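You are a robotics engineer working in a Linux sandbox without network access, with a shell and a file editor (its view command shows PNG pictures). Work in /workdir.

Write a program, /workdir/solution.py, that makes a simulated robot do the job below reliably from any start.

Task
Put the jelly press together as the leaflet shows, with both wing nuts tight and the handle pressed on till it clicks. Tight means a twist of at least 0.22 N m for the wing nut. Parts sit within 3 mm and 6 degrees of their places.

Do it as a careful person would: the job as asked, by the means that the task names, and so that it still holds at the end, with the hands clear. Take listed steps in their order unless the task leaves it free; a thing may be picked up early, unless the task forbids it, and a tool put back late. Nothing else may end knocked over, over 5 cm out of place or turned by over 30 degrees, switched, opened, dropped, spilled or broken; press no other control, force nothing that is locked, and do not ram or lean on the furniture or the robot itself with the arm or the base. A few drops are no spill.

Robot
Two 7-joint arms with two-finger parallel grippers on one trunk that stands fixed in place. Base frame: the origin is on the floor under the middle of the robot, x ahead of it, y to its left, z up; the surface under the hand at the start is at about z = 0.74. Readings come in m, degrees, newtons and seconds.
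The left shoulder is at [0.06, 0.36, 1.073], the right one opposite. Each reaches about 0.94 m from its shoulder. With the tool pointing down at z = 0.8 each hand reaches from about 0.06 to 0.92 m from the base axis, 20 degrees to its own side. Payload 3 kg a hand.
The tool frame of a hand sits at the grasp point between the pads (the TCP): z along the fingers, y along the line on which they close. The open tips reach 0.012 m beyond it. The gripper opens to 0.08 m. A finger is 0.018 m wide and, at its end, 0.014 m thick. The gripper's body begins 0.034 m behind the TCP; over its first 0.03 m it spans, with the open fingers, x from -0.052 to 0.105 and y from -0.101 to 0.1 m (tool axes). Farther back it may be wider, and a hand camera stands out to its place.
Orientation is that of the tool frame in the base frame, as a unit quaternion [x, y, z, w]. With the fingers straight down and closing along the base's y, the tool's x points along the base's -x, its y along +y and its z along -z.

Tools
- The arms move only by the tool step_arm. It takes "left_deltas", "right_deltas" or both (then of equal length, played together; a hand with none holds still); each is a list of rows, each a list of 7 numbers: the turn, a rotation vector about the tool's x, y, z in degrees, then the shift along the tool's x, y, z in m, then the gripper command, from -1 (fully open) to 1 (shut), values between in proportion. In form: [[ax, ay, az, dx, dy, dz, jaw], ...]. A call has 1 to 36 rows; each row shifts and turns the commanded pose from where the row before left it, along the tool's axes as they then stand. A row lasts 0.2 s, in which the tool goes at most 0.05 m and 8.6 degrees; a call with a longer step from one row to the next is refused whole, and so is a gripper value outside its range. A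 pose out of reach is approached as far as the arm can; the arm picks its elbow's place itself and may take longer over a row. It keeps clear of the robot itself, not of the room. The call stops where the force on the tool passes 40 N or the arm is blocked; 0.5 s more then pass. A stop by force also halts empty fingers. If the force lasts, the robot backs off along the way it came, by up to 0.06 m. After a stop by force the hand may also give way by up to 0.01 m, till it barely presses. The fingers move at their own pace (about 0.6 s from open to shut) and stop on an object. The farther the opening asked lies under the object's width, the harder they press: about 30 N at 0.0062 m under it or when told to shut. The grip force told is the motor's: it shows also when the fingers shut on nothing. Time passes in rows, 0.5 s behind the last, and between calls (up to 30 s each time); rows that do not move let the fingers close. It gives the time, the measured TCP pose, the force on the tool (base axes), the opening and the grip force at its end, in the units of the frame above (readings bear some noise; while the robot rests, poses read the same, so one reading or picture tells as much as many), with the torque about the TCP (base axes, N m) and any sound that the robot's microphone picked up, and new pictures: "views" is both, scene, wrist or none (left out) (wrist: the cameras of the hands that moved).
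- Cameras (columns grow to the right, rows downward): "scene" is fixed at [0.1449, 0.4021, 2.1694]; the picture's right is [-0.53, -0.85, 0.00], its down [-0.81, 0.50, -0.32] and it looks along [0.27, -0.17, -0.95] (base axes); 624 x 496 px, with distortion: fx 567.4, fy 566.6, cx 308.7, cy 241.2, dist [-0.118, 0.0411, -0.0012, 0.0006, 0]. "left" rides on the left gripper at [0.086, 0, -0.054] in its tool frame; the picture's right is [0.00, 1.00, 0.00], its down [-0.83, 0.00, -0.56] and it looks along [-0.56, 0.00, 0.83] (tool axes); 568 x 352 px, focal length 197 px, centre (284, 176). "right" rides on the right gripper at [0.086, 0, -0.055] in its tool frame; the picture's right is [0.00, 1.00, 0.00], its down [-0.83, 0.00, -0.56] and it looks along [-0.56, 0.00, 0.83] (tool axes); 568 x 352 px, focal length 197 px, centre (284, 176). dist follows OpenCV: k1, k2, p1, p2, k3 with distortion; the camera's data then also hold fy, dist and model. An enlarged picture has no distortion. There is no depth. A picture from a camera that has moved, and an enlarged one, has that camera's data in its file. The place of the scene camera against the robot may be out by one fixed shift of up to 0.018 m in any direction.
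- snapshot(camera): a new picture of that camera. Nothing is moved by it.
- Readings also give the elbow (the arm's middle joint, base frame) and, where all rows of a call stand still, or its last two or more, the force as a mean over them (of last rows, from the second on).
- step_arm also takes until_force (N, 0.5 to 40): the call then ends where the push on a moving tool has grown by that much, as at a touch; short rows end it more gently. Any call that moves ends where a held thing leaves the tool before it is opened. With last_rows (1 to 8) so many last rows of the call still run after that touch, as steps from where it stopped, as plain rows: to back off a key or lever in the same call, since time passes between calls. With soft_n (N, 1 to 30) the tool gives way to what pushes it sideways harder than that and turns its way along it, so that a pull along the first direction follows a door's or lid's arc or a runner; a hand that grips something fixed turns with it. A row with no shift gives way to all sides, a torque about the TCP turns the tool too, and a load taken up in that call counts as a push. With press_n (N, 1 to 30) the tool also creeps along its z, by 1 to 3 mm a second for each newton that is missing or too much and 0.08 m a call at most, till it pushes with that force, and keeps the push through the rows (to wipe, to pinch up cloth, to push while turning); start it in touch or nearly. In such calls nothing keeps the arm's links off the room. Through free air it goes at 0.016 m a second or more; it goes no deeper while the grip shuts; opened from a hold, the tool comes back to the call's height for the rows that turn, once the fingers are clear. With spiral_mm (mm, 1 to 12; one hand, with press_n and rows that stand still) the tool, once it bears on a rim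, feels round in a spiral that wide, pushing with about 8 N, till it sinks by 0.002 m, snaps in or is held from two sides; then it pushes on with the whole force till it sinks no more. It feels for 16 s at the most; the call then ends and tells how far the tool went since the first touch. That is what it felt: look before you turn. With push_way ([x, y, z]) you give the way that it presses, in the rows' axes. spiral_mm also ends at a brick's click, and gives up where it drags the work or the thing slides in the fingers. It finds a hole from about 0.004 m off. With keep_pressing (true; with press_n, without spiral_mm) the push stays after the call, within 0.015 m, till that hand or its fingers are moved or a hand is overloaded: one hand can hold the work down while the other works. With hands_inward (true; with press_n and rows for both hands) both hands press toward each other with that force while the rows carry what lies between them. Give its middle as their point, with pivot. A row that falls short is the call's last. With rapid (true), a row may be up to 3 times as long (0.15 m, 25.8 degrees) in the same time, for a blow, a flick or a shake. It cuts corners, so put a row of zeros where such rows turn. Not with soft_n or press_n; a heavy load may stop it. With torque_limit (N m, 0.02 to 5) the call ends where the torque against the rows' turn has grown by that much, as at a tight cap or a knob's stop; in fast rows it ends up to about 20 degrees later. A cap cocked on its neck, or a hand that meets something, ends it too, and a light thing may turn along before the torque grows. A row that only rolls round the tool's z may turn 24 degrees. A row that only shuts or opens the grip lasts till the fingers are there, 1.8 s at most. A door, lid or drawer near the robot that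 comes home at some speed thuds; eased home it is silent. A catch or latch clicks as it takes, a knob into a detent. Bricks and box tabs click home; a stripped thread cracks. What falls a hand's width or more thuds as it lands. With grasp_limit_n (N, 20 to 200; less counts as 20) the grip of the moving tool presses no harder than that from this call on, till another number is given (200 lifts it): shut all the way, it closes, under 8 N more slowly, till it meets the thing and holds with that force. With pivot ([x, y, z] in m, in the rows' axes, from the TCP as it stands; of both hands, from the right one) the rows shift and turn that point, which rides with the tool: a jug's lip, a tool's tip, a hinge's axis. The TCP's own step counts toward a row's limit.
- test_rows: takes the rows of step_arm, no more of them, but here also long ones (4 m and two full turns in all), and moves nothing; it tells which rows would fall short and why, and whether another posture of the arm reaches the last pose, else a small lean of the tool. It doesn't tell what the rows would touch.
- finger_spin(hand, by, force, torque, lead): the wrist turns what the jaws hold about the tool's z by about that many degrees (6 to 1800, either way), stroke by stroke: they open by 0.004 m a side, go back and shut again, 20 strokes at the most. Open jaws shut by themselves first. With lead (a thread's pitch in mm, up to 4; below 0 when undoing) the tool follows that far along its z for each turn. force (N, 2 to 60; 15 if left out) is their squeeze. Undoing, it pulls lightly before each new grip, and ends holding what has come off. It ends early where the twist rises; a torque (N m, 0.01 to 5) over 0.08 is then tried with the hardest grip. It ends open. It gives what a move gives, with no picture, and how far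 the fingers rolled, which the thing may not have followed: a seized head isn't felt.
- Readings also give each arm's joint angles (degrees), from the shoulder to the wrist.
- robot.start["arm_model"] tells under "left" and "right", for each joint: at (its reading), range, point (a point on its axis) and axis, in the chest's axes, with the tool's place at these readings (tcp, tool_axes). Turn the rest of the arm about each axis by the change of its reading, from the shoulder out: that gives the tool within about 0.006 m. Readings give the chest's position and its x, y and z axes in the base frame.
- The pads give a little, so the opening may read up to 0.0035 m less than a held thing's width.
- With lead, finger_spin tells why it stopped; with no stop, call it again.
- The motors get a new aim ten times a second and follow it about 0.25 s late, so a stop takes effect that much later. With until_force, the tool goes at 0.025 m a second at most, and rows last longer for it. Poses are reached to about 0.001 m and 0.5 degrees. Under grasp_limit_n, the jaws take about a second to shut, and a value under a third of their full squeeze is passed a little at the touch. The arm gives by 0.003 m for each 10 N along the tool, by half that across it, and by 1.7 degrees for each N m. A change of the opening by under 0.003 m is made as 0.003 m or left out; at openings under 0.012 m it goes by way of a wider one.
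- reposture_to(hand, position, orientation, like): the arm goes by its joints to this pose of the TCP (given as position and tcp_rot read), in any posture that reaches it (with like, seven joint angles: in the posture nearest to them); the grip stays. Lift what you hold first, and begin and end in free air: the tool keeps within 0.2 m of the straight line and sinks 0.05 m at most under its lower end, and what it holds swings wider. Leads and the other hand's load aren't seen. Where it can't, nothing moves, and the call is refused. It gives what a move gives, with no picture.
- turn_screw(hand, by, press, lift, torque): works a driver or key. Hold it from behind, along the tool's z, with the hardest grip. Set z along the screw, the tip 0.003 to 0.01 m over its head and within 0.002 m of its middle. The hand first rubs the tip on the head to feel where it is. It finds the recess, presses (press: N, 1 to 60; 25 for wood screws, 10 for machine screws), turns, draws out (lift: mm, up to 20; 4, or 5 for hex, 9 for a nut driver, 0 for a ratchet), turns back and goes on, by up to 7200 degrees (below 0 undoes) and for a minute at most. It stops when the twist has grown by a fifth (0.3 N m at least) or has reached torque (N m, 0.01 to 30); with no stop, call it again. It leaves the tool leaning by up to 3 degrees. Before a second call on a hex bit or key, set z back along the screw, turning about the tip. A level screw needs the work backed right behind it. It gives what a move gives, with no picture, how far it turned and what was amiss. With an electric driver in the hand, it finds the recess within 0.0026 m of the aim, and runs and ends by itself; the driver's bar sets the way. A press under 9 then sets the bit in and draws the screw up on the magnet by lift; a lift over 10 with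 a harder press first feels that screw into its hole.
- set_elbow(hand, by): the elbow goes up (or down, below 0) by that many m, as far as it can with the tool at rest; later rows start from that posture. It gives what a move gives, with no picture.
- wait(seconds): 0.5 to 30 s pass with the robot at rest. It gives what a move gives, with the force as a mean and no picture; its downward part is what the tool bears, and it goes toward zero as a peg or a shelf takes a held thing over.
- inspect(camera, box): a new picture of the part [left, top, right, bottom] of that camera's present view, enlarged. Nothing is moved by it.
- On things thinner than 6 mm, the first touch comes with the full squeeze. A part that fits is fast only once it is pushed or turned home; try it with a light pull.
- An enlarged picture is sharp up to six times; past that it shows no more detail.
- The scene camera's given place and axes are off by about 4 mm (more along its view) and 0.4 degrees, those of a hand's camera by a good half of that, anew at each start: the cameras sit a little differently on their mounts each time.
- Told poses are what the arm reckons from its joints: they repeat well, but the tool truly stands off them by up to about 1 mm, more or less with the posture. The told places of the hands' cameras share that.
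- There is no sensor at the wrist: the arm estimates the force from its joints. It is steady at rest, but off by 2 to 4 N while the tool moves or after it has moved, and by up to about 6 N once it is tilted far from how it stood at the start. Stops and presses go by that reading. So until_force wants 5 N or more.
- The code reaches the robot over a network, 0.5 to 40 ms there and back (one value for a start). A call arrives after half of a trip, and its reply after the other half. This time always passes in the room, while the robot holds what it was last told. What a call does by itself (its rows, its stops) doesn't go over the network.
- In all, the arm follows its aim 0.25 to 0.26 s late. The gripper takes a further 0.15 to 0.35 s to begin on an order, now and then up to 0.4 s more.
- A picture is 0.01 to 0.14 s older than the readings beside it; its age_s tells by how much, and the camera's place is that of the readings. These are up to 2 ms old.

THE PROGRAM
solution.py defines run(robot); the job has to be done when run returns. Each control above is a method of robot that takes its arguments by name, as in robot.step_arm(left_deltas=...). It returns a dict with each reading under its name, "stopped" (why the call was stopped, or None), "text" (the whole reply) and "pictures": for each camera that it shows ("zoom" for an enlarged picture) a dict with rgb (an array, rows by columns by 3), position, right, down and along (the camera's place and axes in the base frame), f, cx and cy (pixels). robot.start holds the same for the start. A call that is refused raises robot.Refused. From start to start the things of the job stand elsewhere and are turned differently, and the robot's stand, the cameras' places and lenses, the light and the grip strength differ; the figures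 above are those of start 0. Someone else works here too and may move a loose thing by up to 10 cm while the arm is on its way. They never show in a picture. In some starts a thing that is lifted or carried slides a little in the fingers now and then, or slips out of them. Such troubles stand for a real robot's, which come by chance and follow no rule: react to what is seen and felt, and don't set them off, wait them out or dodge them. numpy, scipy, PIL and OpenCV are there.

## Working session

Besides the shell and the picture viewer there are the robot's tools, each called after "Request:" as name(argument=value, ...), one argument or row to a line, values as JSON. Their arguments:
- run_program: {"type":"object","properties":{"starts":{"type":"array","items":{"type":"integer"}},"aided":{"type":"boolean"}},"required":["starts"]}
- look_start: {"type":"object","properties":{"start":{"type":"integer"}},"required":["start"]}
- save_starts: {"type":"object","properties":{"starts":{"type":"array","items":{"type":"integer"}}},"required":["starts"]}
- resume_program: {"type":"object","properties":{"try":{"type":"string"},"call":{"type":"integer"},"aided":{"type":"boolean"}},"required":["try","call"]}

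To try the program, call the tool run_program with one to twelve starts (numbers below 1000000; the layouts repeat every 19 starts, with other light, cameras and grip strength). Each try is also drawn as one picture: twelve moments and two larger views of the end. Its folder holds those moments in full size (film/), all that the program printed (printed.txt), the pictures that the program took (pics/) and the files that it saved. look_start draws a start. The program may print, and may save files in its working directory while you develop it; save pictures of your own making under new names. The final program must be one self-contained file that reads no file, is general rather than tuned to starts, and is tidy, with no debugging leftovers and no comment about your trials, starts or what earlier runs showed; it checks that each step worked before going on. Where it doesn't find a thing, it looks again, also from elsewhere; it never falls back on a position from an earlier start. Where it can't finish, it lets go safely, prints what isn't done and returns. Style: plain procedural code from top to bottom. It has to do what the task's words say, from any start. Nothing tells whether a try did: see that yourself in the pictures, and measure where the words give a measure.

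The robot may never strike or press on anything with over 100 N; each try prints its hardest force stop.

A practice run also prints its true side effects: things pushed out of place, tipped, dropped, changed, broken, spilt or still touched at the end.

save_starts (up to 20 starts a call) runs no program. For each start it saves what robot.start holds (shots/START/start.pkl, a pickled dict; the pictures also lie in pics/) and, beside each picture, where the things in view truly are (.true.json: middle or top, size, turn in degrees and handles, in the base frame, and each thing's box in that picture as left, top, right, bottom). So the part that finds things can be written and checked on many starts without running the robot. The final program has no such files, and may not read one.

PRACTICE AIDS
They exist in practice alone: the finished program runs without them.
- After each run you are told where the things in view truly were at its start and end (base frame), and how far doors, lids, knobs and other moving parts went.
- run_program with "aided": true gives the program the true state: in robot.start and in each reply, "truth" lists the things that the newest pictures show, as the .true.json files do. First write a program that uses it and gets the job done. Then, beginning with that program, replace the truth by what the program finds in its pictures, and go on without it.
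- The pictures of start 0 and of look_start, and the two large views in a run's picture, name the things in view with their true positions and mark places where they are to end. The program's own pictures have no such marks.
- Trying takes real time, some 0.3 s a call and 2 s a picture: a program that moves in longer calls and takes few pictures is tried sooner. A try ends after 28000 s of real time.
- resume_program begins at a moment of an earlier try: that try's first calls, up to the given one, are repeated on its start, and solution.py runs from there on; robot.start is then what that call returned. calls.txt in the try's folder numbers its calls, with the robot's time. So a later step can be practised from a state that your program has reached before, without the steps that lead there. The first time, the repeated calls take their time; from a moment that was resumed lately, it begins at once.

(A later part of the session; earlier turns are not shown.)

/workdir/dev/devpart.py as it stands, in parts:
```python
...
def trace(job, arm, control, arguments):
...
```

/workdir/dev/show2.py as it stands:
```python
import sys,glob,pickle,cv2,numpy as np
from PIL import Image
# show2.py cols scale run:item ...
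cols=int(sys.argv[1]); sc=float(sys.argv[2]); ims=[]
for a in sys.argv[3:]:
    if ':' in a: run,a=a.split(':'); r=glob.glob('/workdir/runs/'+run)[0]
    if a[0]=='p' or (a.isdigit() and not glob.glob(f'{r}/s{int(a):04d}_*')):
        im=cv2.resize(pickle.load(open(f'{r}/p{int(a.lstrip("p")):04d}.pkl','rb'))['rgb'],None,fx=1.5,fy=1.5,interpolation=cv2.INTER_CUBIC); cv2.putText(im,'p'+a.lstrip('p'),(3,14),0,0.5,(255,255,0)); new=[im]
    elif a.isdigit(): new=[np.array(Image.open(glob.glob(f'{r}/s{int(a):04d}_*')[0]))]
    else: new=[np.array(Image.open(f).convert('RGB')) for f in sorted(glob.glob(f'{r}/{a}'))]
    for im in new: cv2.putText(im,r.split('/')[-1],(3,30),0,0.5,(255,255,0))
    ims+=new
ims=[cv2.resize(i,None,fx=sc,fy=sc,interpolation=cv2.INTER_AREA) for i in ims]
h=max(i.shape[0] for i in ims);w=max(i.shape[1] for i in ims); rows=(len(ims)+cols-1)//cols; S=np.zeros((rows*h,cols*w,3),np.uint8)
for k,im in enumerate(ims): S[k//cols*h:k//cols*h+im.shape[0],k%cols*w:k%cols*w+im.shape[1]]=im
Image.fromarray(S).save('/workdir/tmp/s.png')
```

```bash
cd /workdir && grep -E "^ (25[2-8]|27[89]|28[0-4]|30[5-9]|31[0-2]) " runs/034_start0/trace.txt | cut -c1-210; grep -A3 -E "^ (282|283) " runs/034_start0/texts.txt | cut -c1-300; sed -n '/^ 297/,/^ 330/p' runs/034_start0/log.txt | cut -c1-140; python dev/show2.py 3 0.6 034_start0:250 253 277 280 304 307
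```

```text
 252 t356 left 8 {'until_force': 8} [0.6747 -0.0921 0.7593 h120 t180] w11.3 g0.1 F(2.0 0.0 2.5) T[-0.04, 0.11, 0.15] q[36, 64, 1, 63, -1, 53, -23] 
 254 t357 left 1  [0.6748 -0.0922 0.7595 h120 t180] w2.6 g30.4 F(1.9 0.0 2.6) T[0.02, 0.03, 0.16] q[36, 64, 1, 63, -1, 53, -23] 
 255 t358 left 4 {'until_force': 20} [0.6750 -0.0919 0.7794 h120 t180] w2.6 g30.2 F(1.1 -1.7 -2.2) T[0.11, 0.2, 0.03] q[36, 62, 1, 64, -1, 54, -23] 
 256 t360 left 12  [0.6752 -0.0913 0.8963 h120 t180] w0.0 g21.9 F(-1.0 -1.3 1.8) T[0.23, -0.17, 0.06] q[35, 51, 2, 67, -2, 63, -23] stopped in row 7 (left hand): the held thing left the tool; the commanded pose
 257 t362 left 5  [0.6750 -0.0912 0.9366 h120 t180] w0.0 g21.2 F(1.2 0.5 0.4) T[-0.04, 0.2, 0.01] q[35, 48, 2, 65, -2, 67, -23] 
 258 t363 left 1  [0.6751 -0.0913 0.9368 h120 t180] w80.0 g0.0 F(1.2 0.6 0.4) T[-0.05, 0.21, 0.01] q[35, 48, 2, 65, -2, 67, -23] 
 278 t402 left 8 {'until_force': 8} [0.6940 -0.0179 0.7972 h-150 t165] w11.0 g0.0 F(0.4 -0.1 2.5) T[-0.05, 0.05, 0.05] q[34, 52, -2, 83, -19, 40, 77] 
 279 t404 left 7 {'until_force': 8} [0.6942 -0.0177 0.7626 h-150 t165] w11.0 g0.1 F(0.9 0.1 2.8) T[-0.04, 0.06, 0.08] q[35, 56, -3, 82, -19, 38, 77] 
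 281 t406 left 1  [0.6942 -0.0177 0.7627 h-150 t165] w2.6 g30.2 F(0.3 0.1 3.1) T[0.0, -0.01, 0.08] q[35, 56, -3, 82, -19, 38, 78] 
 282 t407 left 4 {'until_force': 20} [0.6944 -0.0176 0.7829 h-150 t165] w0.0 g11.7 F(0.0 0.5 0.5) T[-0.09, -0.02, 0.06] q[35, 53, -3, 83, -19, 39, 77] 
 283 t407 left 5  [0.6944 -0.0173 0.7839 h-150 t165] w0.0 g22.5 F(0.1 -0.2 0.5) T[-0.05, -0.04, 0.03] q[35, 53, -3, 83, -18, 39, 77] stopped in row 1 (left hand): the held thing left the tool; the commanded pos
 284 t409 left 1  [0.6943 -0.0173 0.7838 h-150 t165] w79.8 g0.1 F(0.2 -0.3 0.5) T[-0.04, -0.03, 0.04] q[35, 53, -3, 83, -18, 39, 77] 
 305 t448 left 8 {'until_force': 8} [0.6714 -0.0916 0.7972 h120 t165] w10.8 g0.1 F(1.8 0.1 1.5) T[0.02, 0.03, -0.06] q[34, 53, 3, 84, 9, 30, -32] 
 306 t450 left 7 {'until_force': 8} [0.6714 -0.0916 0.7628 h120 t165] w10.8 g0.1 F(1.6 -0.5 2.2) T[0.03, 0.06, 0.0] q[34, 57, 3, 81, 9, 28, -32] 
 308 t451 left 1  [0.6715 -0.0916 0.7620 h120 t165] w2.6 g29.8 F(1.1 0.2 1.9) T[0.16, 0.03, 0.0] q[34, 57, 3, 81, 9, 29, -32] 
 309 t452 left 4 {'until_force': 20} [0.6710 -0.0916 0.7818 h120 t165] w2.5 g30.6 F(0.9 -1.7 -0.1) T[0.05, 0.13, 0.11] q[34, 55, 3, 82, 9, 30, -32] 
 310 t456 left 12  [0.6706 -0.0918 1.0034 h120 t165] w2.5 g29.8 F(2.2 -0.2 -0.5) T[-0.05, 0.2, 0.1] q[35, 35, 1, 82, 8, 50, -29] 
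 311 t457 left swing  [0.7274 0.1239 1.0033 h136 t165] w2.5 g30.0 F(1.7 -0.9 0.1) T[0.13, 0.22, 0.05] q[18, 25, 1, 98, 10, 44, -32] 
 282 clock: 407.0
left_position: [0.6944, -0.0176, 0.7829]
left_tcp_rot: [-0.254, 0.958, 0.036, 0.126]
left_contact_force: [0.0, 0.5, 0.5]
--
 283 clock: 407.4
left_position: [0.6944, -0.0173, 0.7839]
left_tcp_rot: [-0.254, 0.958, 0.036, 0.126]
left_contact_force: [0.1, -0.2, 0.5]
 297 search leaflet 1.07 0.96 [0.8762 0.2126 0.7402 h1 t0]
 297 PLAN hoop 1.61 left 3.00 0.14 True [0.6746 -0.0904 0.7638 h120 t165]
 304 look_at hoop 1.14 0.86 (-2.8 0.5 -0.1 0.1 0.0 -0.1)
 307   between 0.79 (-0.4 -0.1 0.2 0.0 0.1 -0.0)
 308 gripped hoop 3.00 2.60 (0.0 -0.5 0.6 0.3 0.1 -0.2)
 312   load 0.86 (-0.4 -0.1 0.1 1.5 -0.1 -0.5)
 312   place 0.89 (0.6 1.0 0.3 -0.0 0.0 -0.0)
 315   load 0.78 (0.2 -0.1 0.0 0.3 0.0 0.1)
 315   place 0.88 (0.2 0.0 0.1 -0.1 0.0 0.1)
 316   above (0.2 -0.1 -0.0 0.1 0.1 0.2)
 317   down (-3.4 0.5 -11.6 -0.1 0.1 -0.3) (2.9 -0.5 0.5)
 320   place 0.87 (-0.3 -0.1 0.2 0.0 0.0 -0.0)
 320   seated 0.91 (-0.2 0.6 -1.1 -0.4 -0.1 0.4)
 320 PLAN ram 0.91 left 24.00 0.00 True [0.5124 0.5496 0.8311 h-163 t180]
 324 look_at ram 1.71 0.90 (0.1 0.2 -0.2 0.1 -0.5 -0.1)
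 327   between 0.88 (0.3 -0.5 -0.2 -0.4 -0.0 0.0)
 328 gripped ram 24.00 23.50 (0.3 -0.3 0.2 0.2 0.2 -0.0)
 333   load 0.90 (1.0 -0.3 0.1 0.1 -0.4 0.1)
 333   place 0.89 (0.0 0.2 -0.2 0.0 0.0 0.1)
 336   load 0.90 (0.0 0.1 0.1 -0.0 0.1 -0.1)
 336   place 0.85 (-0.4 0.2 -0.3 -0.0 0.0 0.0)
 337   above (-0.0 -0.3 -0.3 0.0 -0.0 0.4)
 338   down (0.9 -0.3 -0.8 0.1 -0.2 0.3) (0.5 0.3 6.2)
 341   place 0.77 (0.6 -0.1 -0.1 0.1 0.0 0.0)
 341   place 0.77 (0.6 -0.1 -0.1 0.1 0.0 0.0)
 341   place 0.78 (0.6 -0.1 -0.1 0.1 0.1 0.0)
 341   seated 0.79 (-0.4 1.5 2.1 -0.6 0.3 0.8)
 341 PLAN beam 5.67 right 9.00 1.27 True [0.6993 -0.3157 0.8370 h48 t134]
 347 look_at beam 1.50 0.90 (-2.6 -0.5 1.9 0.9 1.0 0.1)
 350   between 0.93 (-0.1 0.2 -0.0 -0.1 0.1 -0.0)
 351 gripped beam 9.00 8.90 (-0.2 -0.3 0.2 0.0 -0.1 0.1)
 354   REFUSED (40.2 50.1 0.1 48.4 -35.8 49.8 -124.8) [0.7650 0.1592 1.1269 h1 t135]
 359   load 0.92 (-0.3 1.3 -0.6 -0.2 11.5 -0.1)
 359   place 1.00 (1.5 1.8 0.2 -0.0 -0.0 0.2)
 359 PLAN beam 12.88 right 9.00 1.27 False [0.7638 0.1592 1.1266 h1 t135]
 362   load 0.84 (-1.0 -0.8 -0.9 0.0 -0.0 0.1)
 362   load again 0.91 (1.8 -0.8 1.2 0.0 -3.4 0.0)
 365   above (-0.1 -0.9 -0.1 0.0 0.1 0.2)
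 366   down (0.4 -0.8 -0.9 0.0 0.1 0.2) (2.1 -0.2 -5.9)
 368 PLAN beam 5.21 right 9.00 1.27 True [0.5500 -0.4100 0.8268 h180 t135]
 371 look_at beam 1.74 0.91 (-1.6 1.9 0.3 0.0 -0.1 0.3)
 374   between 0.81 (0.2 -0.2 0.0 -0.1 -0.0 -0.0)
 375 gripped beam 9.00 8.90 (0.0 -0.2 0.9 -0.1 0.2 -0.2)
 380   load 0.89 (0.7 1.3 1.0 -0.1 -0.3 -0.0)
 380   place 0.91 (-0.6 -0.5 0.0 -0.0 -0.0 0.0)
 383   load 0.90 (-0.1 -0.0 -0.1 0.0 -0.1 0.1)
 383   place 0.95 (0.9 -0.3 0.1 -0.0 -0.0 -0.3)
 384   above (-0.3 -0.0 1.0 0.1 0.1 0.0)
 385   down (0.5 -0.8 -1.7 0.1 0.4 0.0) (0.8 4.1 4.7)
 388   place 0.94 (-0.9 0.7 0.5 -0.1 -0.1 0.3)
 388   seated 0.93 (0.5 -0.0 0.8 0.1 -0.1 -0.2)
 388 PLAN nut 17.91 left 41.60 2.00 False [0.8581 0.5579 0.7571 h79 t140]
 395 look_at nut 1.65 0.87 (-1.7 -1.2 1.2 0.4 0.1 0.0)
 398   between 0.84 (0.5 -1.3 0.1 0.7 0.2 -0.1)
 399 gripped nut 41.60 41.40 (0.3 -0.8 -0.3 -0.0 -0.1 -0.1)
 404   load 0.98 (-2.3 -1.5 1.0 -0.0 1.3 1.1)
 407   above (-0.5 0.5 -0.2 -0.2 0.1 0.1)
 408   down (-0.3 0.5 -0.3 0.1 -0.2 -0.1) (1.6 -0.9 2.2)
 410 PLAN nut 1.74 left 41.60 0.00 True [0.5380 0.3300 0.7580 h180 t180]
 415 look_at nut 1.73 0.93 (-2.3 -6.1 -0.9 -0.7 0.2 -2.6)
 418   between 0.88 (0.1 0.2 -0.0 0.1 -0.3 0.0)
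 419 gripped nut 41.60 41.20 (-0.2 0.2 0.9 -0.3 0.0 -0.2)
 421   STOP stopped in row 7 (left hand): the held thing left the tool; the commanded pose is now the measured one
 421   HEARD heard: thud
 421 SETBACK the left hand didn't get through
 422 SETBACK the nut slipped out of the fingers
 435 search leaflet 1.06 0.97 [0.8769 0.2127 0.7402 h1 t0]
 435 PLAN nut 2.41 left 41.60 0.00 True [0.5307 0.3103 0.7582 h-177 t179]
 442 look_at nut 0.75 0.30 (0.8 -0.7 -0.6 -0.1 -2.1 17.9)
 442   again 1.77 0.92 (1.6 6.6 8.6 92.4 4.3 -20.9)
 442 PLAN nut 19.93 left 41.60 2.39 False [0.5391 0.3092 0.7561 h-7 t154]
 447 look_at nut 1.69 0.89 (1.4 0.9 -3.6 -1.7 0.1 -0.9)
 450   between 0.81 (-0.2 0.3 0.4 0.6 0.1 0.8)
 451 gripped nut 41.60 40.50 (-0.1 -0.1 -0.4 0.2 -0.0 -0.1)
 455   load 0.79 (-0.3 0.7 -0.4 0.9 -0.1 -0.6)
 458   above (-0.2 0.3 0.7 0.3 0.1 -0.2)
 459   down (0.6 0.2 -0.0 0.3 0.1 -0.2) (2.4 -1.1 2.2)
 461 PLAN nut 2.14 left 41.60 0.00 True [0.5380 0.3300 0.7580 h180 t180]
 467 look_at nut 1.73 0.93 (-0.7 -0.9 -0.5 -0.8 0.1 0.1)
 470   between 0.88 (-0.0 -0.4 -0.5 0.1 -0.2 0.2)
 471 gripped nut 41.60 41.20 (-0.1 -0.9 -0.2 0.2 0.1 -0.3)
 476   load 0.91 (-1.8 -1.8 0.4 0.3 -0.8 0.3)
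 476   place 0.89 (-3.8 -2.7 -0.3 -0.1 0.0 -0.0)
 480   place 0.85 (1.3 -0.1 -0.2 -0.0 0.1 -0.1)
 482   place 0.98 (-1.0 2.5 0.2 0.1 -0.0 -0.0)
 482   pivot (0.9 1.0)
 484   load 0.88 (-0.6 1.7 0.1 -0.5 0.7 -0.7)
 484   place 0.88 (0.6 -1.2 0.2 0.0 -0.0 -0.2)
 485   above (0.3 0.4 -0.7 0.2 -0.3 -0.3)
 486   down (-0.6 0.2 -7.5 0.2 -0.3 0.2) (0.7 0.0 2.3)
 494   pull -0.01 (2.7 0.2 0.7) 5.85
 498   place 0.89 (-0.1 -0.4 -0.6 -0.2 0.1 0.3)
 498   seated 0.98 (-0.4 -0.1 6.9 -0.8 0.1 17.9)
 568   place 0.88 (-0.8 -0.3 -0.5 -0.0 -0.0 0.1)
 568   seated 0.93 (-0.1 0.0 -0.3 -0.2 -0.2 -63.9)
 568 PLAN nut 23.87 right 41.60 1.39 False [0.6683 -0.1784 0.7567 h126 t155]
 575 look_at nut 1.66 0.87 (0.8 -0.6 1.9 0.9 0.8 0.8)
 578   between 0.90 (-0.1 0.4 -0.0 0.1 -0.1 0.5)
 579 gripped nut 41.60 41.40 (-0.2 0.1 0.3 0.0 -0.1 -0.1)
 583   load 0.96 (-0.1 0.3 0.2 0.5 -0.1 -0.2)
 586   above (-0.1 0.4 -0.7 -0.1 -0.4 0.1)
 587   down (0.1 -0.6 -0.8 -0.1 -0.4 0.1) (3.1 1.7 -1.9)
 589 PLAN nut 14.23 right 41.60 1.39 False [0.5530 -0.3960 0.7567 h-0 t155]
 594 look_at nut 1.66 0.91 (0.0 -0.9 -2.7 -0.9 -0.1 -15.8)
 594 PLAN nut 20.28 right 41.60 2.39 False [0.5502 -0.3963 0.7564 h1 t156]
 599 look_at nut 1.64 0.92 (0.2 -0.3 -0.2 -0.2 0.5 -0.7)
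 602   between 0.78 (-0.1 0.6 0.3 0.7 -0.1 0.4)
 603 gripped nut 41.60 40.60 (-0.3 0.6 -0.9 -0.2 0.1 0.4)
 608   load 0.73 (0.3 1.5 0.1 2.8 -1.1 0.9)
 611   above (0.7 -0.2 0.6 0.1 -0.1 0.2)
 612   down (0.9 -0.1 -0.8 0.3 -0.1 0.1) (-1.6 4.0 3.2)
 614 PLAN nut 1.88 left 41.60 0.00 True [0.5220 0.0820 0.7580 h150 t180]
 622 look_at nut 1.68 0.89 (1.7 1.5 -0.8 -0.7 -0.3 -0.6)
 625   between 0.89 (-0.0 -0.5 -0.2 0.1 0.2 0.2)
 626 gripped nut 41.60 41.20 (0.2 0.5 0.4 -0.1 0.2 -0.1)
 631   load 0.92 (-1.0 0.1 0.0 0.5 -0.1 -0.3)
 631   place 0.95 (1.0 0.9 0.9 0.1 -0.0 -0.0)
 635   load 0.91 (-1.4 0.3 0.0 -0.3 0.2 0.1)
 635   place 0.91 (-0.7 -0.4 0.4 0.1 -0.1 -0.3)
 636   above (-0.0 0.0 -0.1 0.2 -0.2 -0.1)
 637   down (-0.5 -0.2 -8.2 -0.1 -0.1 -0.1) (1.6 1.1 7.2)
 645   pull -0.01 (2.3 -1.1 3.1) 6.19
 649   place 0.86 (0.6 -0.5 0.1 -0.1 0.2 0.0)
 649   seated 0.98 (-0.4 -0.3 6.3 -0.8 -0.2 -8.7)
 712   STOP stopped in row 10 (left hand): the torque grew by the amount asked; the commanded pose is now the measured one
 720   place 0.89 (-0.0 -0.2 -0.1 -0.0 -0.0 -0.0)
 720   seated 0.92 (-0.1 -0.1 -0.3 -0.8 0.7 13.3)
 720 PLAN handle 15.04 right 12.80 2.14 False [0.8876 -0.1248 0.7663 h-57 t152]
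 727 look_at handle 1.79 0.93 (-3.4 -0.7 -1.0 0.0 0.0 0.4)
 731   between 0.91 (-0.3 -0.1 -0.3 0.2 -0.0 0.0)
 732 gripped handle 12.80 11.80 (-0.6 -0.6 0.4 0.1 -0.2 -0.2)
 736   load 0.95 (-0.3 0.1 0.5 0.0 0.2 -0.1)
 739   above (0.8 0.4 -0.3 0.2 0.0 -0.0)
 740   down (0.2 -0.0 -0.3 0.1 0.1 -0.0) (-1.3 0.7 1.8)
 742 PLAN handle 1.78 left 28.00 0.14 True [0.7240 -0.1080 0.7619 h114 t165]
 750 look_at handle 1.77 0.89 (1.0 -0.2 -1.2 -0.0 -0.0 -0.0)
 753   between 0.84 (0.1 -0.2 0.2 0.4 0.1 0.2)
 754 gripped handle 28.00 27.20 (1.2 -0.1 0.3 -0.0 -0.0 0.1)
 758   load 0.85 (0.2 -1.0 -0.1 0.4 0.1 1.6)
 758   place 0.93 (0.8 -0.1 -0.6 0.0 -0.0 -0.3)
 761   load 0.86 (-0.2 0.2 -0.1 -0.1 -0.1 0.2)
 761   place 0.93 (-0.1 0.4 0.0 0.0 -0.0 0.0)
 762   above (-0.9 -0.1 -0.3 -0.0 0.2 0.2)
 763   down (-1.1 0.1 -1.7 -0.3 -0.1 -0.2) (0.3 1.8 9.7)
 766   place 0.93 (-0.0 -0.1 0.3 0.0 0.0 -0.0)
 766   seated 0.92 (0.4 0.2 1.4 -0.2 -0.4 0.2)
 768   place 0.93 (0.0 -0.2 0.3 0.0 0.0 -0.0)
 768   seated 0.91 (0.3 0.2 1.4 -0.1 -0.3 0.2)
 771   HEARD heard: snap
 771   press 24 (-0.5 0.3 -1.4 -0.1 -0.2 -0.0) ['heard: snap']
 775   place 0.93 (0.2 -0.1 -0.1 0.0 0.0 0.1)
 775   seated 0.94 (-0.1 -0.2 0.3 -0.3 -0.1 0.2)
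```

View /workdir/tmp/s.png

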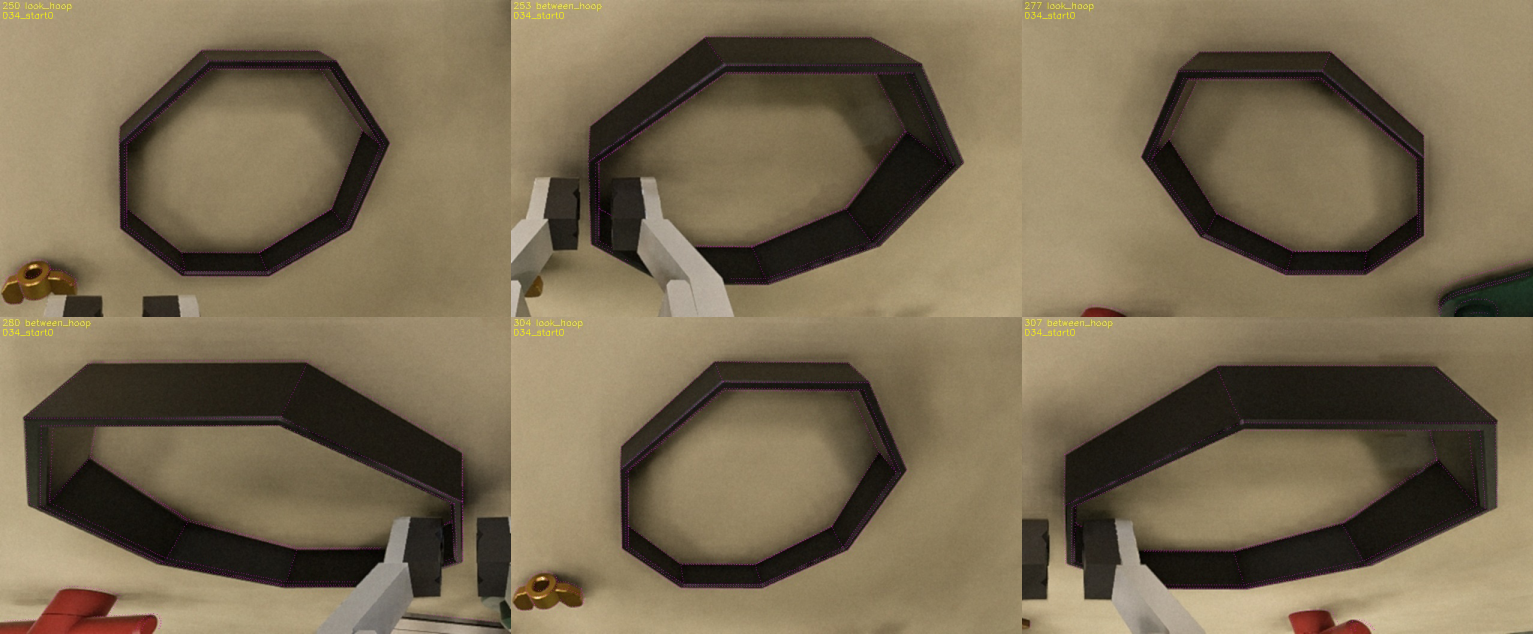

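```bash
cd /workdir && cat > dev/tight.py <<'E'
import sys,glob,re
for r in sorted(glob.glob('/workdir/runs/'+sys.argv[1]+'*')):
    L=open(r+'/trace.txt').read().splitlines()
    rec=[]
    for l in L:
        m=re.match(r'\s*(\d+) t(\d+) (\w+) (\S+) (.*?)\[(\S+) (\S+) (\S+) h(\S+) t(\S+)\] w(\S+) g(\S+) F\((.*?)\) T\[(.*?)\]',l)
        if m: rec.append((int(m[1]),m[4],float(m[9]),float(m[11]),float(m[12]),float(m[14].split(',')[2]),float(m[8])))
    for k in range(12,len(rec)-2):
        # fork opened and hand rose afterwards
        if 24<rec[k][3]<34 and rec[k+1][3]>50 and rec[k+2][6]>rec[k+1][6]+0.03:
            free=[x[5] for x in rec[k-40:k] if 24<x[3]<34 and x[4]<3.7 and x[1]!='1']
            import numpy as np
            print(r[-11:],rec[k][0],'free T %.2f'%np.median(free),' | '.join(f'h{x[2]:.0f} w{x[3]:.1f} g{x[4]:.0f} T{x[5]:.2f}' for x in rec[k-3:k+1]),' open T%.2f'%rec[k+1][5])
E
python dev/tight.py 034
```

```text
/034_start0 565 free T 0.05 h-11 w27.3 g1 T0.06 | h-13 w25.1 g11 T0.32 | h-16 w25.1 g11 T0.42 | h-18 w25.1 g10 T0.57  open T0.00
/034_start0 717 free T -0.01 h66 w26.3 g0 T-0.10 | h64 w25.5 g14 T0.33 | h62 w25.4 g14 T0.60 | h59 w25.5 g14 T0.70  open T0.03
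/034_start1 445 free T -0.01 h75 w26.4 g3 T0.31 | h72 w25.7 g13 T0.40 | h71 w25.4 g13 T0.31 | h68 w25.4 g12 T0.33  open T-0.01
/034_start1 571 free T 0.01 h134 w26.0 g0 T0.05 | h132 w25.7 g18 T0.50 | h130 w25.7 g17 T0.82 | h128 w25.7 g17 T0.90  open T0.02
034_start12 441 free T 0.05 h67 w28.8 g8 T0.21 | h65 w29.2 g9 T0.28 | h63 w29.5 g10 T0.28 | h60 w29.9 g12 T0.37  open T-0.03
034_start12 488 free T -0.15 h-148 w13.0 g16 T0.03 | h-148 w13.0 g16 T-0.06 | h-148 w33.8 g0 T-0.06 | h-148 w33.8 g0 T-0.30  open T-0.30
034_start12 611 free T 0.06 h68 w25.2 g8 T0.24 | h66 w25.6 g13 T0.40 | h64 w25.2 g12 T0.46 | h61 w25.2 g12 T0.70  open T0.16
034_start13 428 free T 0.09 h64 w25.7 g1 T0.04 | h63 w25.7 g16 T0.52 | h61 w25.5 g16 T0.92 | h58 w25.7 g16 T0.89  open T0.13
034_start13 550 free T 0.09 h67 w26.4 g0 T0.15 | h65 w24.4 g10 T0.44 | h63 w24.4 g10 T0.63 | h61 w24.4 g10 T0.79  open T0.16
034_start16 507 free T 0.14 h-118 w25.5 g1 T0.17 | h-120 w24.5 g13 T0.50 | h-122 w24.5 g13 T0.63 | h-124 w24.5 g13 T0.74  open T0.03
034_start16 663 free T 0.12 h-42 w24.5 g13 T0.39 | h-45 w24.5 g12 T0.60 | h-47 w24.5 g13 T0.76 | h-50 w24.5 g13 T0.75  open T0.18
034_start17 474 free T -0.02 h-71 w26.9 g0 T0.00 | h-73 w24.6 g9 T0.18 | h-75 w24.6 g9 T0.47 | h-77 w24.6 g9 T0.48  open T-0.09
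034_start17 649 free T 0.05 h-171 w25.0 g10 T0.32 | h-172 w25.6 g13 T0.88 | h-174 w25.9 g14 T1.19 | h-177 w26.2 g16 T1.16  open T-0.08
/034_start2 426 free T 0.14 h58 w25.9 g10 T0.45 | h57 w26.2 g10 T1.13 | h54 w26.2 g29 T1.07 | h52 w26.2 g29 T1.25  open T0.19
/034_start2 596 free T 0.11 h93 w24.3 g8 T0.21 | h90 w24.3 g8 T0.39 | h88 w24.3 g8 T0.43 | h85 w24.3 g8 T0.46  open T0.03
/034_start5 483 free T 0.06 h79 w24.4 g10 T0.41 | h77 w24.4 g10 T0.67 | h75 w24.4 g10 T0.77 | h72 w24.4 g10 T0.83  open T0.15
/034_start5 645 free T 0.04 h56 w25.3 g8 T0.56 | h53 w25.5 g9 T0.54 | h51 w25.8 g9 T0.84 | h49 w26.0 g10 T0.93  open T0.16
/034_start7 451 free T 0.09 h125 w24.8 g9 T0.35 | h124 w25.2 g11 T0.81 | h122 w25.6 g13 T1.04 | h119 w26.0 g15 T1.24  open T0.17
/034_start7 582 free T 0.15 h53 w35.5 g0 T0.02 | h51 w26.7 g17 T0.63 | h50 w26.7 g17 T1.33 | h47 w26.9 g18 T1.39  open T0.24
/034_start8 506 free T 0.11 h-148 w26.0 g1 T0.16 | h-150 w25.9 g17 T0.50 | h-152 w25.9 g16 T0.67 | h-154 w25.9 g16 T0.84  open T0.07
/034_start8 655 free T 0.07 h-140 w25.9 g0 T0.13 | h-141 w24.2 g26 T0.91 | h-143 w24.1 g26 T1.05 | h-146 w24.1 g26 T1.18  open T-0.03
/034_start9 511 free T 0.01 h64 w26.5 g1 T0.11 | h63 w25.1 g27 T0.87 | h61 w24.9 g26 T1.09 | h58 w24.9 g26 T0.99  open T0.03
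/034_start9 657 free T 0.10 h139 w25.0 g10 T0.25 | h137 w25.0 g10 T0.71 | h135 w25.2 g11 T0.72 | h133 w25.5 g12 T0.88  open T0.13
```

```bash
cd /workdir && grep -H "left the tool" runs/0[23]*/trace.txt | sed 's/runs.//; s/.trace.txt//; s/F(.*q\[[^]]*\]//' | cut -c1-130; grep -H "slipped" runs/0[23]*/log.txt | sed 's/runs.//; s/.log.txt//' ; grep -H "PLAN pan" runs/0[23]*/log.txt | sed 's/runs.//; s/.log.txt//' | cut -c1-70
```

```text
025_start16: 494 t700 right 2  [0.5101 0.1358 0.9729 h154 t179] w15.7 g33.0  stopped in row 2 (right hand): the held thing left th
027_start16: 460 t678 right 1  [0.5084 0.1372 0.9753 h-145 t180] w19.9 g12.6  stopped in row 1 (right hand): the held thing left t
027_start16: 563 t864 right 1  [0.5758 -0.0400 0.9762 h-163 t180] w21.7 g2.8  stopped in row 1 (right hand): the held thing left t
028_start1: 413 t654 right 8  [0.5422 -0.2928 0.9931 h-92 t180] w0.0 g23.5  stopped in row 8 (right hand): the held thing left the
028_start3: 476 t745 right 1  [0.6548 0.0959 0.9761 h-155 t180] w28.1 g4.1  stopped in row 1 (right hand): the held thing left the
029_start0: 296 t429 left swing  [0.5605 0.5280 0.9980 h-167 t180] w0.0 g23.3  stopped (left hand): the held thing left the tool; 
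029_start0: 404 t626 left 14  [0.5241 0.0824 0.8513 h1 t160] w0.0 g15.2  stopped in row 11 (left hand): the held thing left the to
029_start0: 460 t737 left 1  [0.5414 0.3321 0.9087 h-169 t128] w17.6 g0.1  stopped in row 1 (left hand): the held thing left the t
029_start10: 493 t749 right 1  [0.5598 0.1492 0.9774 h-145 t180] w19.9 g13.0  stopped in row 1 (right hand): the held thing left t
029_start10: 658 t1056 right 1  [0.5932 -0.0361 0.9782 h-94 t180] w21.7 g0.1  stopped in row 1 (right hand): the held thing left t
029_start11: 471 t748 right 1  [0.6673 0.1309 0.9764 h-173 t180] w20.0 g14.6  stopped in row 1 (right hand): the held thing left t
029_start11: 509 t809 right 5  [0.7293 -0.0733 0.7826 h123 t179] w18.6 g0.1  stopped in row 5 (right hand): the held thing left th
029_start11: 610 t999 right 1  [0.4771 0.1258 0.9762 h-142 t180] w20.2 g15.9  stopped in row 1 (right hand): the held thing left t
029_start13: 414 t642 left 1  [0.6288 0.1823 0.9768 h64 t180] w22.0 g4.8  stopped in row 1 (left hand): the held thing left the to
029_start13: 572 t949 left 1  [0.6050 -0.0566 0.9802 h73 t180] w25.5 g0.1  stopped in row 1 (left hand): the held thing left the t
029_start14: 444 t690 left 1  [0.5690 0.0407 0.9773 h52 t180] w21.6 g0.0  stopped in row 1 (left hand): the held thing left the to
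029_start15:  59 t109 left swing  [0.6404 0.0901 0.9994 h164 t180] w0.0 g30.4  stopped (left hand): the held thing left the tool; 
029_start15: 384 t584 right swing  [0.5307 0.2309 0.8807 h-172 t172] w0.0 g29.8  stopped (right hand): the held thing left the too
029_start15: 535 t869 right 1  [0.4594 0.0238 0.9761 h-32 t180] w35.9 g1.0  stopped in row 1 (right hand): the held thing left the
029_start18: 447 t716 right 1  [0.7235 -0.0405 0.9771 h118 t180] w21.6 g0.9  stopped in row 1 (right hand): the held thing left th
029_start18: 554 t918 right 1  [0.5329 -0.0301 0.9767 h-50 t180] w20.2 g10.6  stopped in row 1 (right hand): the held thing left t
029_start3: 450 t726 right 1  [0.6544 0.0959 0.9765 h-150 t180] w22.2 g0.1  stopped in row 1 (right hand): the held thing left the
029_start4: 458 t739 left 1  [0.5972 0.1777 0.9764 h64 t180] w21.7 g3.1  stopped in row 1 (left hand): the held thing left the too
029_start4: 610 t1014 right 1  [0.6052 -0.0137 0.9761 h-150 t180] w22.4 g0.0  stopped in row 1 (right hand): the held thing left t
029_start6: 575 t923 left 1  [0.6152 0.1813 0.9756 h64 t180] w20.4 g12.7  stopped in row 1 (left hand): the held thing left the to
029_start6: 709 t1160 right 1  [0.6010 -0.0102 0.9770 h-53 t180] w30.0 g0.0  stopped in row 1 (right hand): the held thing left th
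029_start8: 466 t708 left 4  [0.5535 -0.0261 1.0033 h157 t179] w12.1 g0.0  stopped in row 4 (left hand): the held thing left the t
029_start8: 489 t751 right 5  [0.5508 -0.0243 1.0031 h-23 t179] w0.0 g16.2  stopped in row 5 (right hand): the held thing left the
029_start8: 512 t795 right 4  [0.5544 -0.0240 1.0037 h-23 t179] w5.6 g0.1  stopped in row 4 (right hand): the held thing left the 
029_start8: 539 t847 left 4  [0.5520 -0.0259 1.0022 h157 t179] w16.4 g0.1  stopped in row 4 (left hand): the held thing left the t
029_start8: 562 t890 right 4  [0.5497 -0.0253 1.0021 h-23 t180] w27.4 g0.0  stopped in row 4 (right hand): the held thing left the
029_start8: 589 t943 left 4  [0.5521 -0.0266 1.0034 h158 t178] w31.1 g0.0  stopped in row 4 (left hand): the held thing left the t
029_start8: 612 t987 right 5  [0.5510 -0.0239 1.0043 h-22 t180] w31.2 g0.0  stopped in row 5 (right hand): the held thing left the
029_start8: 639 t1042 left 4  [0.5481 -0.0271 1.0024 h158 t179] w0.0 g16.4  stopped in row 4 (left hand): the held thing left the 
029_start8: 664 t1093 left 4  [0.5470 -0.0283 1.0016 h158 t179] w20.7 g0.1  stopped in row 4 (left hand): the held thing left the 
029_start8: 687 t1139 right 5  [0.5488 -0.0254 1.0043 h-22 t179] w25.0 g0.0  stopped in row 5 (right hand): the held thing left th
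034_start0: 256 t360 left 12  [0.6752 -0.0913 0.8963 h120 t180] w0.0 g21.9  stopped in row 7 (left hand): the held thing left the 
034_start0: 283 t407 left 5  [0.6944 -0.0173 0.7839 h-150 t165] w0.0 g22.5  stopped in row 1 (left hand): the held thing left the 
034_start0: 421 t636 left 7  [0.5446 0.3273 0.9077 h178 t179] w31.2 g0.1  stopped in row 7 (left hand): the held thing left the to
034_start1: 443 t769 left 1  [0.6896 0.0928 0.9775 h72 t180] w25.7 g13.4  stopped in row 1 (left hand): the held thing left the to
034_start16:  34 t72 left 12  [0.5147 0.3506 0.8567 h179 t165] w8.8 g0.1  stopped in row 4 (left hand): the held thing left the to
034_start16: 241 t376 left 5  [0.4586 -0.1939 0.9479 h85 t180] w0.0 g24.2  stopped in row 5 (left hand): the held thing left the t
034_start16: 522 t911 right 7  [0.7051 -0.0997 0.8333 h71 t139] w29.4 g0.0  stopped in row 4 (right hand): the held thing left the
034_start2: 426 t733 left 1  [0.5090 0.2183 0.9758 h52 t180] w26.2 g28.9  stopped in row 1 (left hand): the held thing left the to
028_start1: 413 SETBACK the stave slipped out of the fingers
029_start0: 296 SETBACK the ram slipped out of the fingers
029_start0: 404 SETBACK the nut slipped out of the fingers
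029_start0: 461 SETBACK the nut slipped out of the fingers
029_start11: 510 SETBACK the nut slipped out of the fingers
029_start15:  59 SETBACK the pan slipped out of the fingers
029_start15: 384 SETBACK the nut slipped out of the fingers
029_start8: 467 SETBACK the nut slipped out of the fingers
029_start8: 489 SETBACK the nut slipped out of the fingers
029_start8: 513 SETBACK the nut slipped out of the fingers
029_start8: 540 SETBACK the nut slipped out of the fingers
029_start8: 563 SETBACK the nut slipped out of the fingers
029_start8: 590 SETBACK the nut slipped out of the fingers
029_start8: 613 SETBACK the nut slipped out of the fingers
029_start8: 639 SETBACK the nut slipped out of the fingers
029_start8: 665 SETBACK the nut slipped out of the fingers
029_start8: 688 SETBACK the nut slipped out of the fingers
034_start0: 256 SETBACK the hoop slipped out of the fingers
034_start0: 282 SETBACK the hoop slipped out of the fingers
034_start0: 422 SETBACK the nut slipped out of the fingers
034_start16:  35 SETBACK the cup slipped out of the fingers
034_start16: 241 SETBACK the stave slipped out of the fingers
034_start16: 523 SETBACK the nut slipped out of the fingers
028_start1:  60 PLAN pan 1.13 left 26.40 0.00 True [0.7923 0.2876 0.75
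028_start1:  84 PLAN pan 4.13 left 26.40 1.50 True [0.7923 0.2876 0.75
028_start1: 107 PLAN pan 7.02 left 26.40 2.02 True [0.7949 0.2886 0.75
028_start1: 130 PLAN pan 7.10 left 26.40 3.00 True [0.7923 0.2876 0.75
028_start1: 158 PLAN pan 7.10 left 26.40 2.02 True [0.7937 0.2885 0.75
028_start1: 181 PLAN pan 7.13 left 26.40 3.00 True [0.7911 0.2876 0.75
028_start1: 204 PLAN pan 10.06 left 26.40 3.52 True [0.7937 0.2885 0.7
028_start1: 227 PLAN pan 10.09 left 26.40 4.50 True [0.7911 0.2876 0.7
028_start1: 255 PLAN pan 9.88 left 26.40 3.52 True [0.7912 0.2889 0.75
028_start1: 278 PLAN pan 10.13 left 26.40 4.50 True [0.7885 0.2879 0.7
028_start1: 301 PLAN pan 12.74 left 26.40 5.02 True [0.7912 0.2889 0.7
028_start1: 308 PLAN pan 11.79 left 26.40 5.02 True [0.7427 0.3372 0.7
028_start3:  40 PLAN pan 1.20 left 26.40 0.00 True [0.6020 0.2337 0.75
028_start5:  56 PLAN pan 1.17 left 26.40 0.00 True [0.6171 0.4310 0.75
028_start7:  42 PLAN pan 1.53 left 26.40 0.00 True [0.5985 0.4005 0.75
029_start0:  46 PLAN pan 0.82 left 26.40 0.00 True [0.7515 0.4890 0.75
029_start0:  69 PLAN pan 0.84 left 26.40 0.00 True [0.7216 0.5505 0.75
029_start10:  43 PLAN pan 2.05 left 26.40 0.00 True [0.5424 0.3974 0.7
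029_start11:  45 PLAN pan 1.99 left 26.40 0.00 True [0.8402 0.4109 0.7
029_start13:  44 PLAN pan 1.60 left 26.40 0.00 True [0.5851 0.4020 0.7
029_start14:  59 PLAN pan 6.38 left 26.40 2.02 True [0.4372 0.4628 0.7
029_start15:  46 PLAN pan 6.92 left 26.40 3.00 True [0.6824 0.3257 0.7
029_start15:  73 PLAN pan 28.56 left 27.40 6.51 False [0.8077 0.1021 0
029_start15:  88 PLAN pan 21.42 left 27.40 6.51 False [0.8024 0.1933 0
029_start15:  97 PLAN pan 8.47 left 26.40 3.00 True [0.8031 0.3335 0.7
029_start17:  44 PLAN pan 1.22 right 26.40 0.00 True [0.4975 0.2390 0.
029_start18:  45 PLAN pan 1.61 left 26.40 0.00 True [0.6093 0.2961 0.7
029_start3:  44 PLAN pan 1.20 left 26.40 0.00 True [0.6021 0.2336 0.75
029_start4:  45 PLAN pan 0.89 left 26.40 0.00 True [0.7301 0.4110 0.75
029_start6:  43 PLAN pan 2.01 left 26.40 0.00 True [0.5179 0.3643 0.75
029_start8:  45 PLAN pan 2.00 left 26.40 0.00 True [0.5720 0.4062 0.75
034_start0:  47 PLAN pan 0.82 left 26.40 0.00 True [0.7520 0.4903 0.75
034_start1:  42 PLAN pan 0.98 left 26.40 0.00 True [0.7501 0.3336 0.75
034_start12:  47 PLAN pan 1.51 left 26.40 0.00 True [0.6139 0.3955 0.7
034_start13:  44 PLAN pan 1.60 left 26.40 0.00 True [0.5842 0.4025 0.7
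034_start16:  71 PLAN pan 1.47 left 26.40 0.00 True [0.5894 0.2908 0.7
034_start16:  96 PLAN pan 2.49 left 26.40 0.00 True [0.6157 0.3137 0.7
034_start16: 103 PLAN pan 2.96 left 26.40 0.00 True [0.6120 0.3345 0.7
034_start17:  43 PLAN pan 1.22 right 26.40 0.00 True [0.4974 0.2395 0.
034_start2:  41 PLAN pan 4.04 left 26.40 0.00 True [0.5244 0.3965 0.75
034_start5:  46 PLAN pan 1.24 left 26.40 0.00 True [0.6173 0.4311 0.75
034_start7:  45 PLAN pan 1.53 left 26.40 0.00 True [0.5981 0.4005 0.75
034_start8:  45 PLAN pan 2.00 left 26.40 0.00 True [0.5719 0.4063 0.75
034_start9:  45 PLAN pan 8.18 left 26.40 3.00 True [0.5733 0.3238 0.75
034_start9:  72 PLAN pan 10.34 left 26.40 3.00 False [0.3307 0.6207 1.
034_start9:  83 PLAN pan 0.66 left 26.40 0.00 True [0.7663 0.4766 0.75
```

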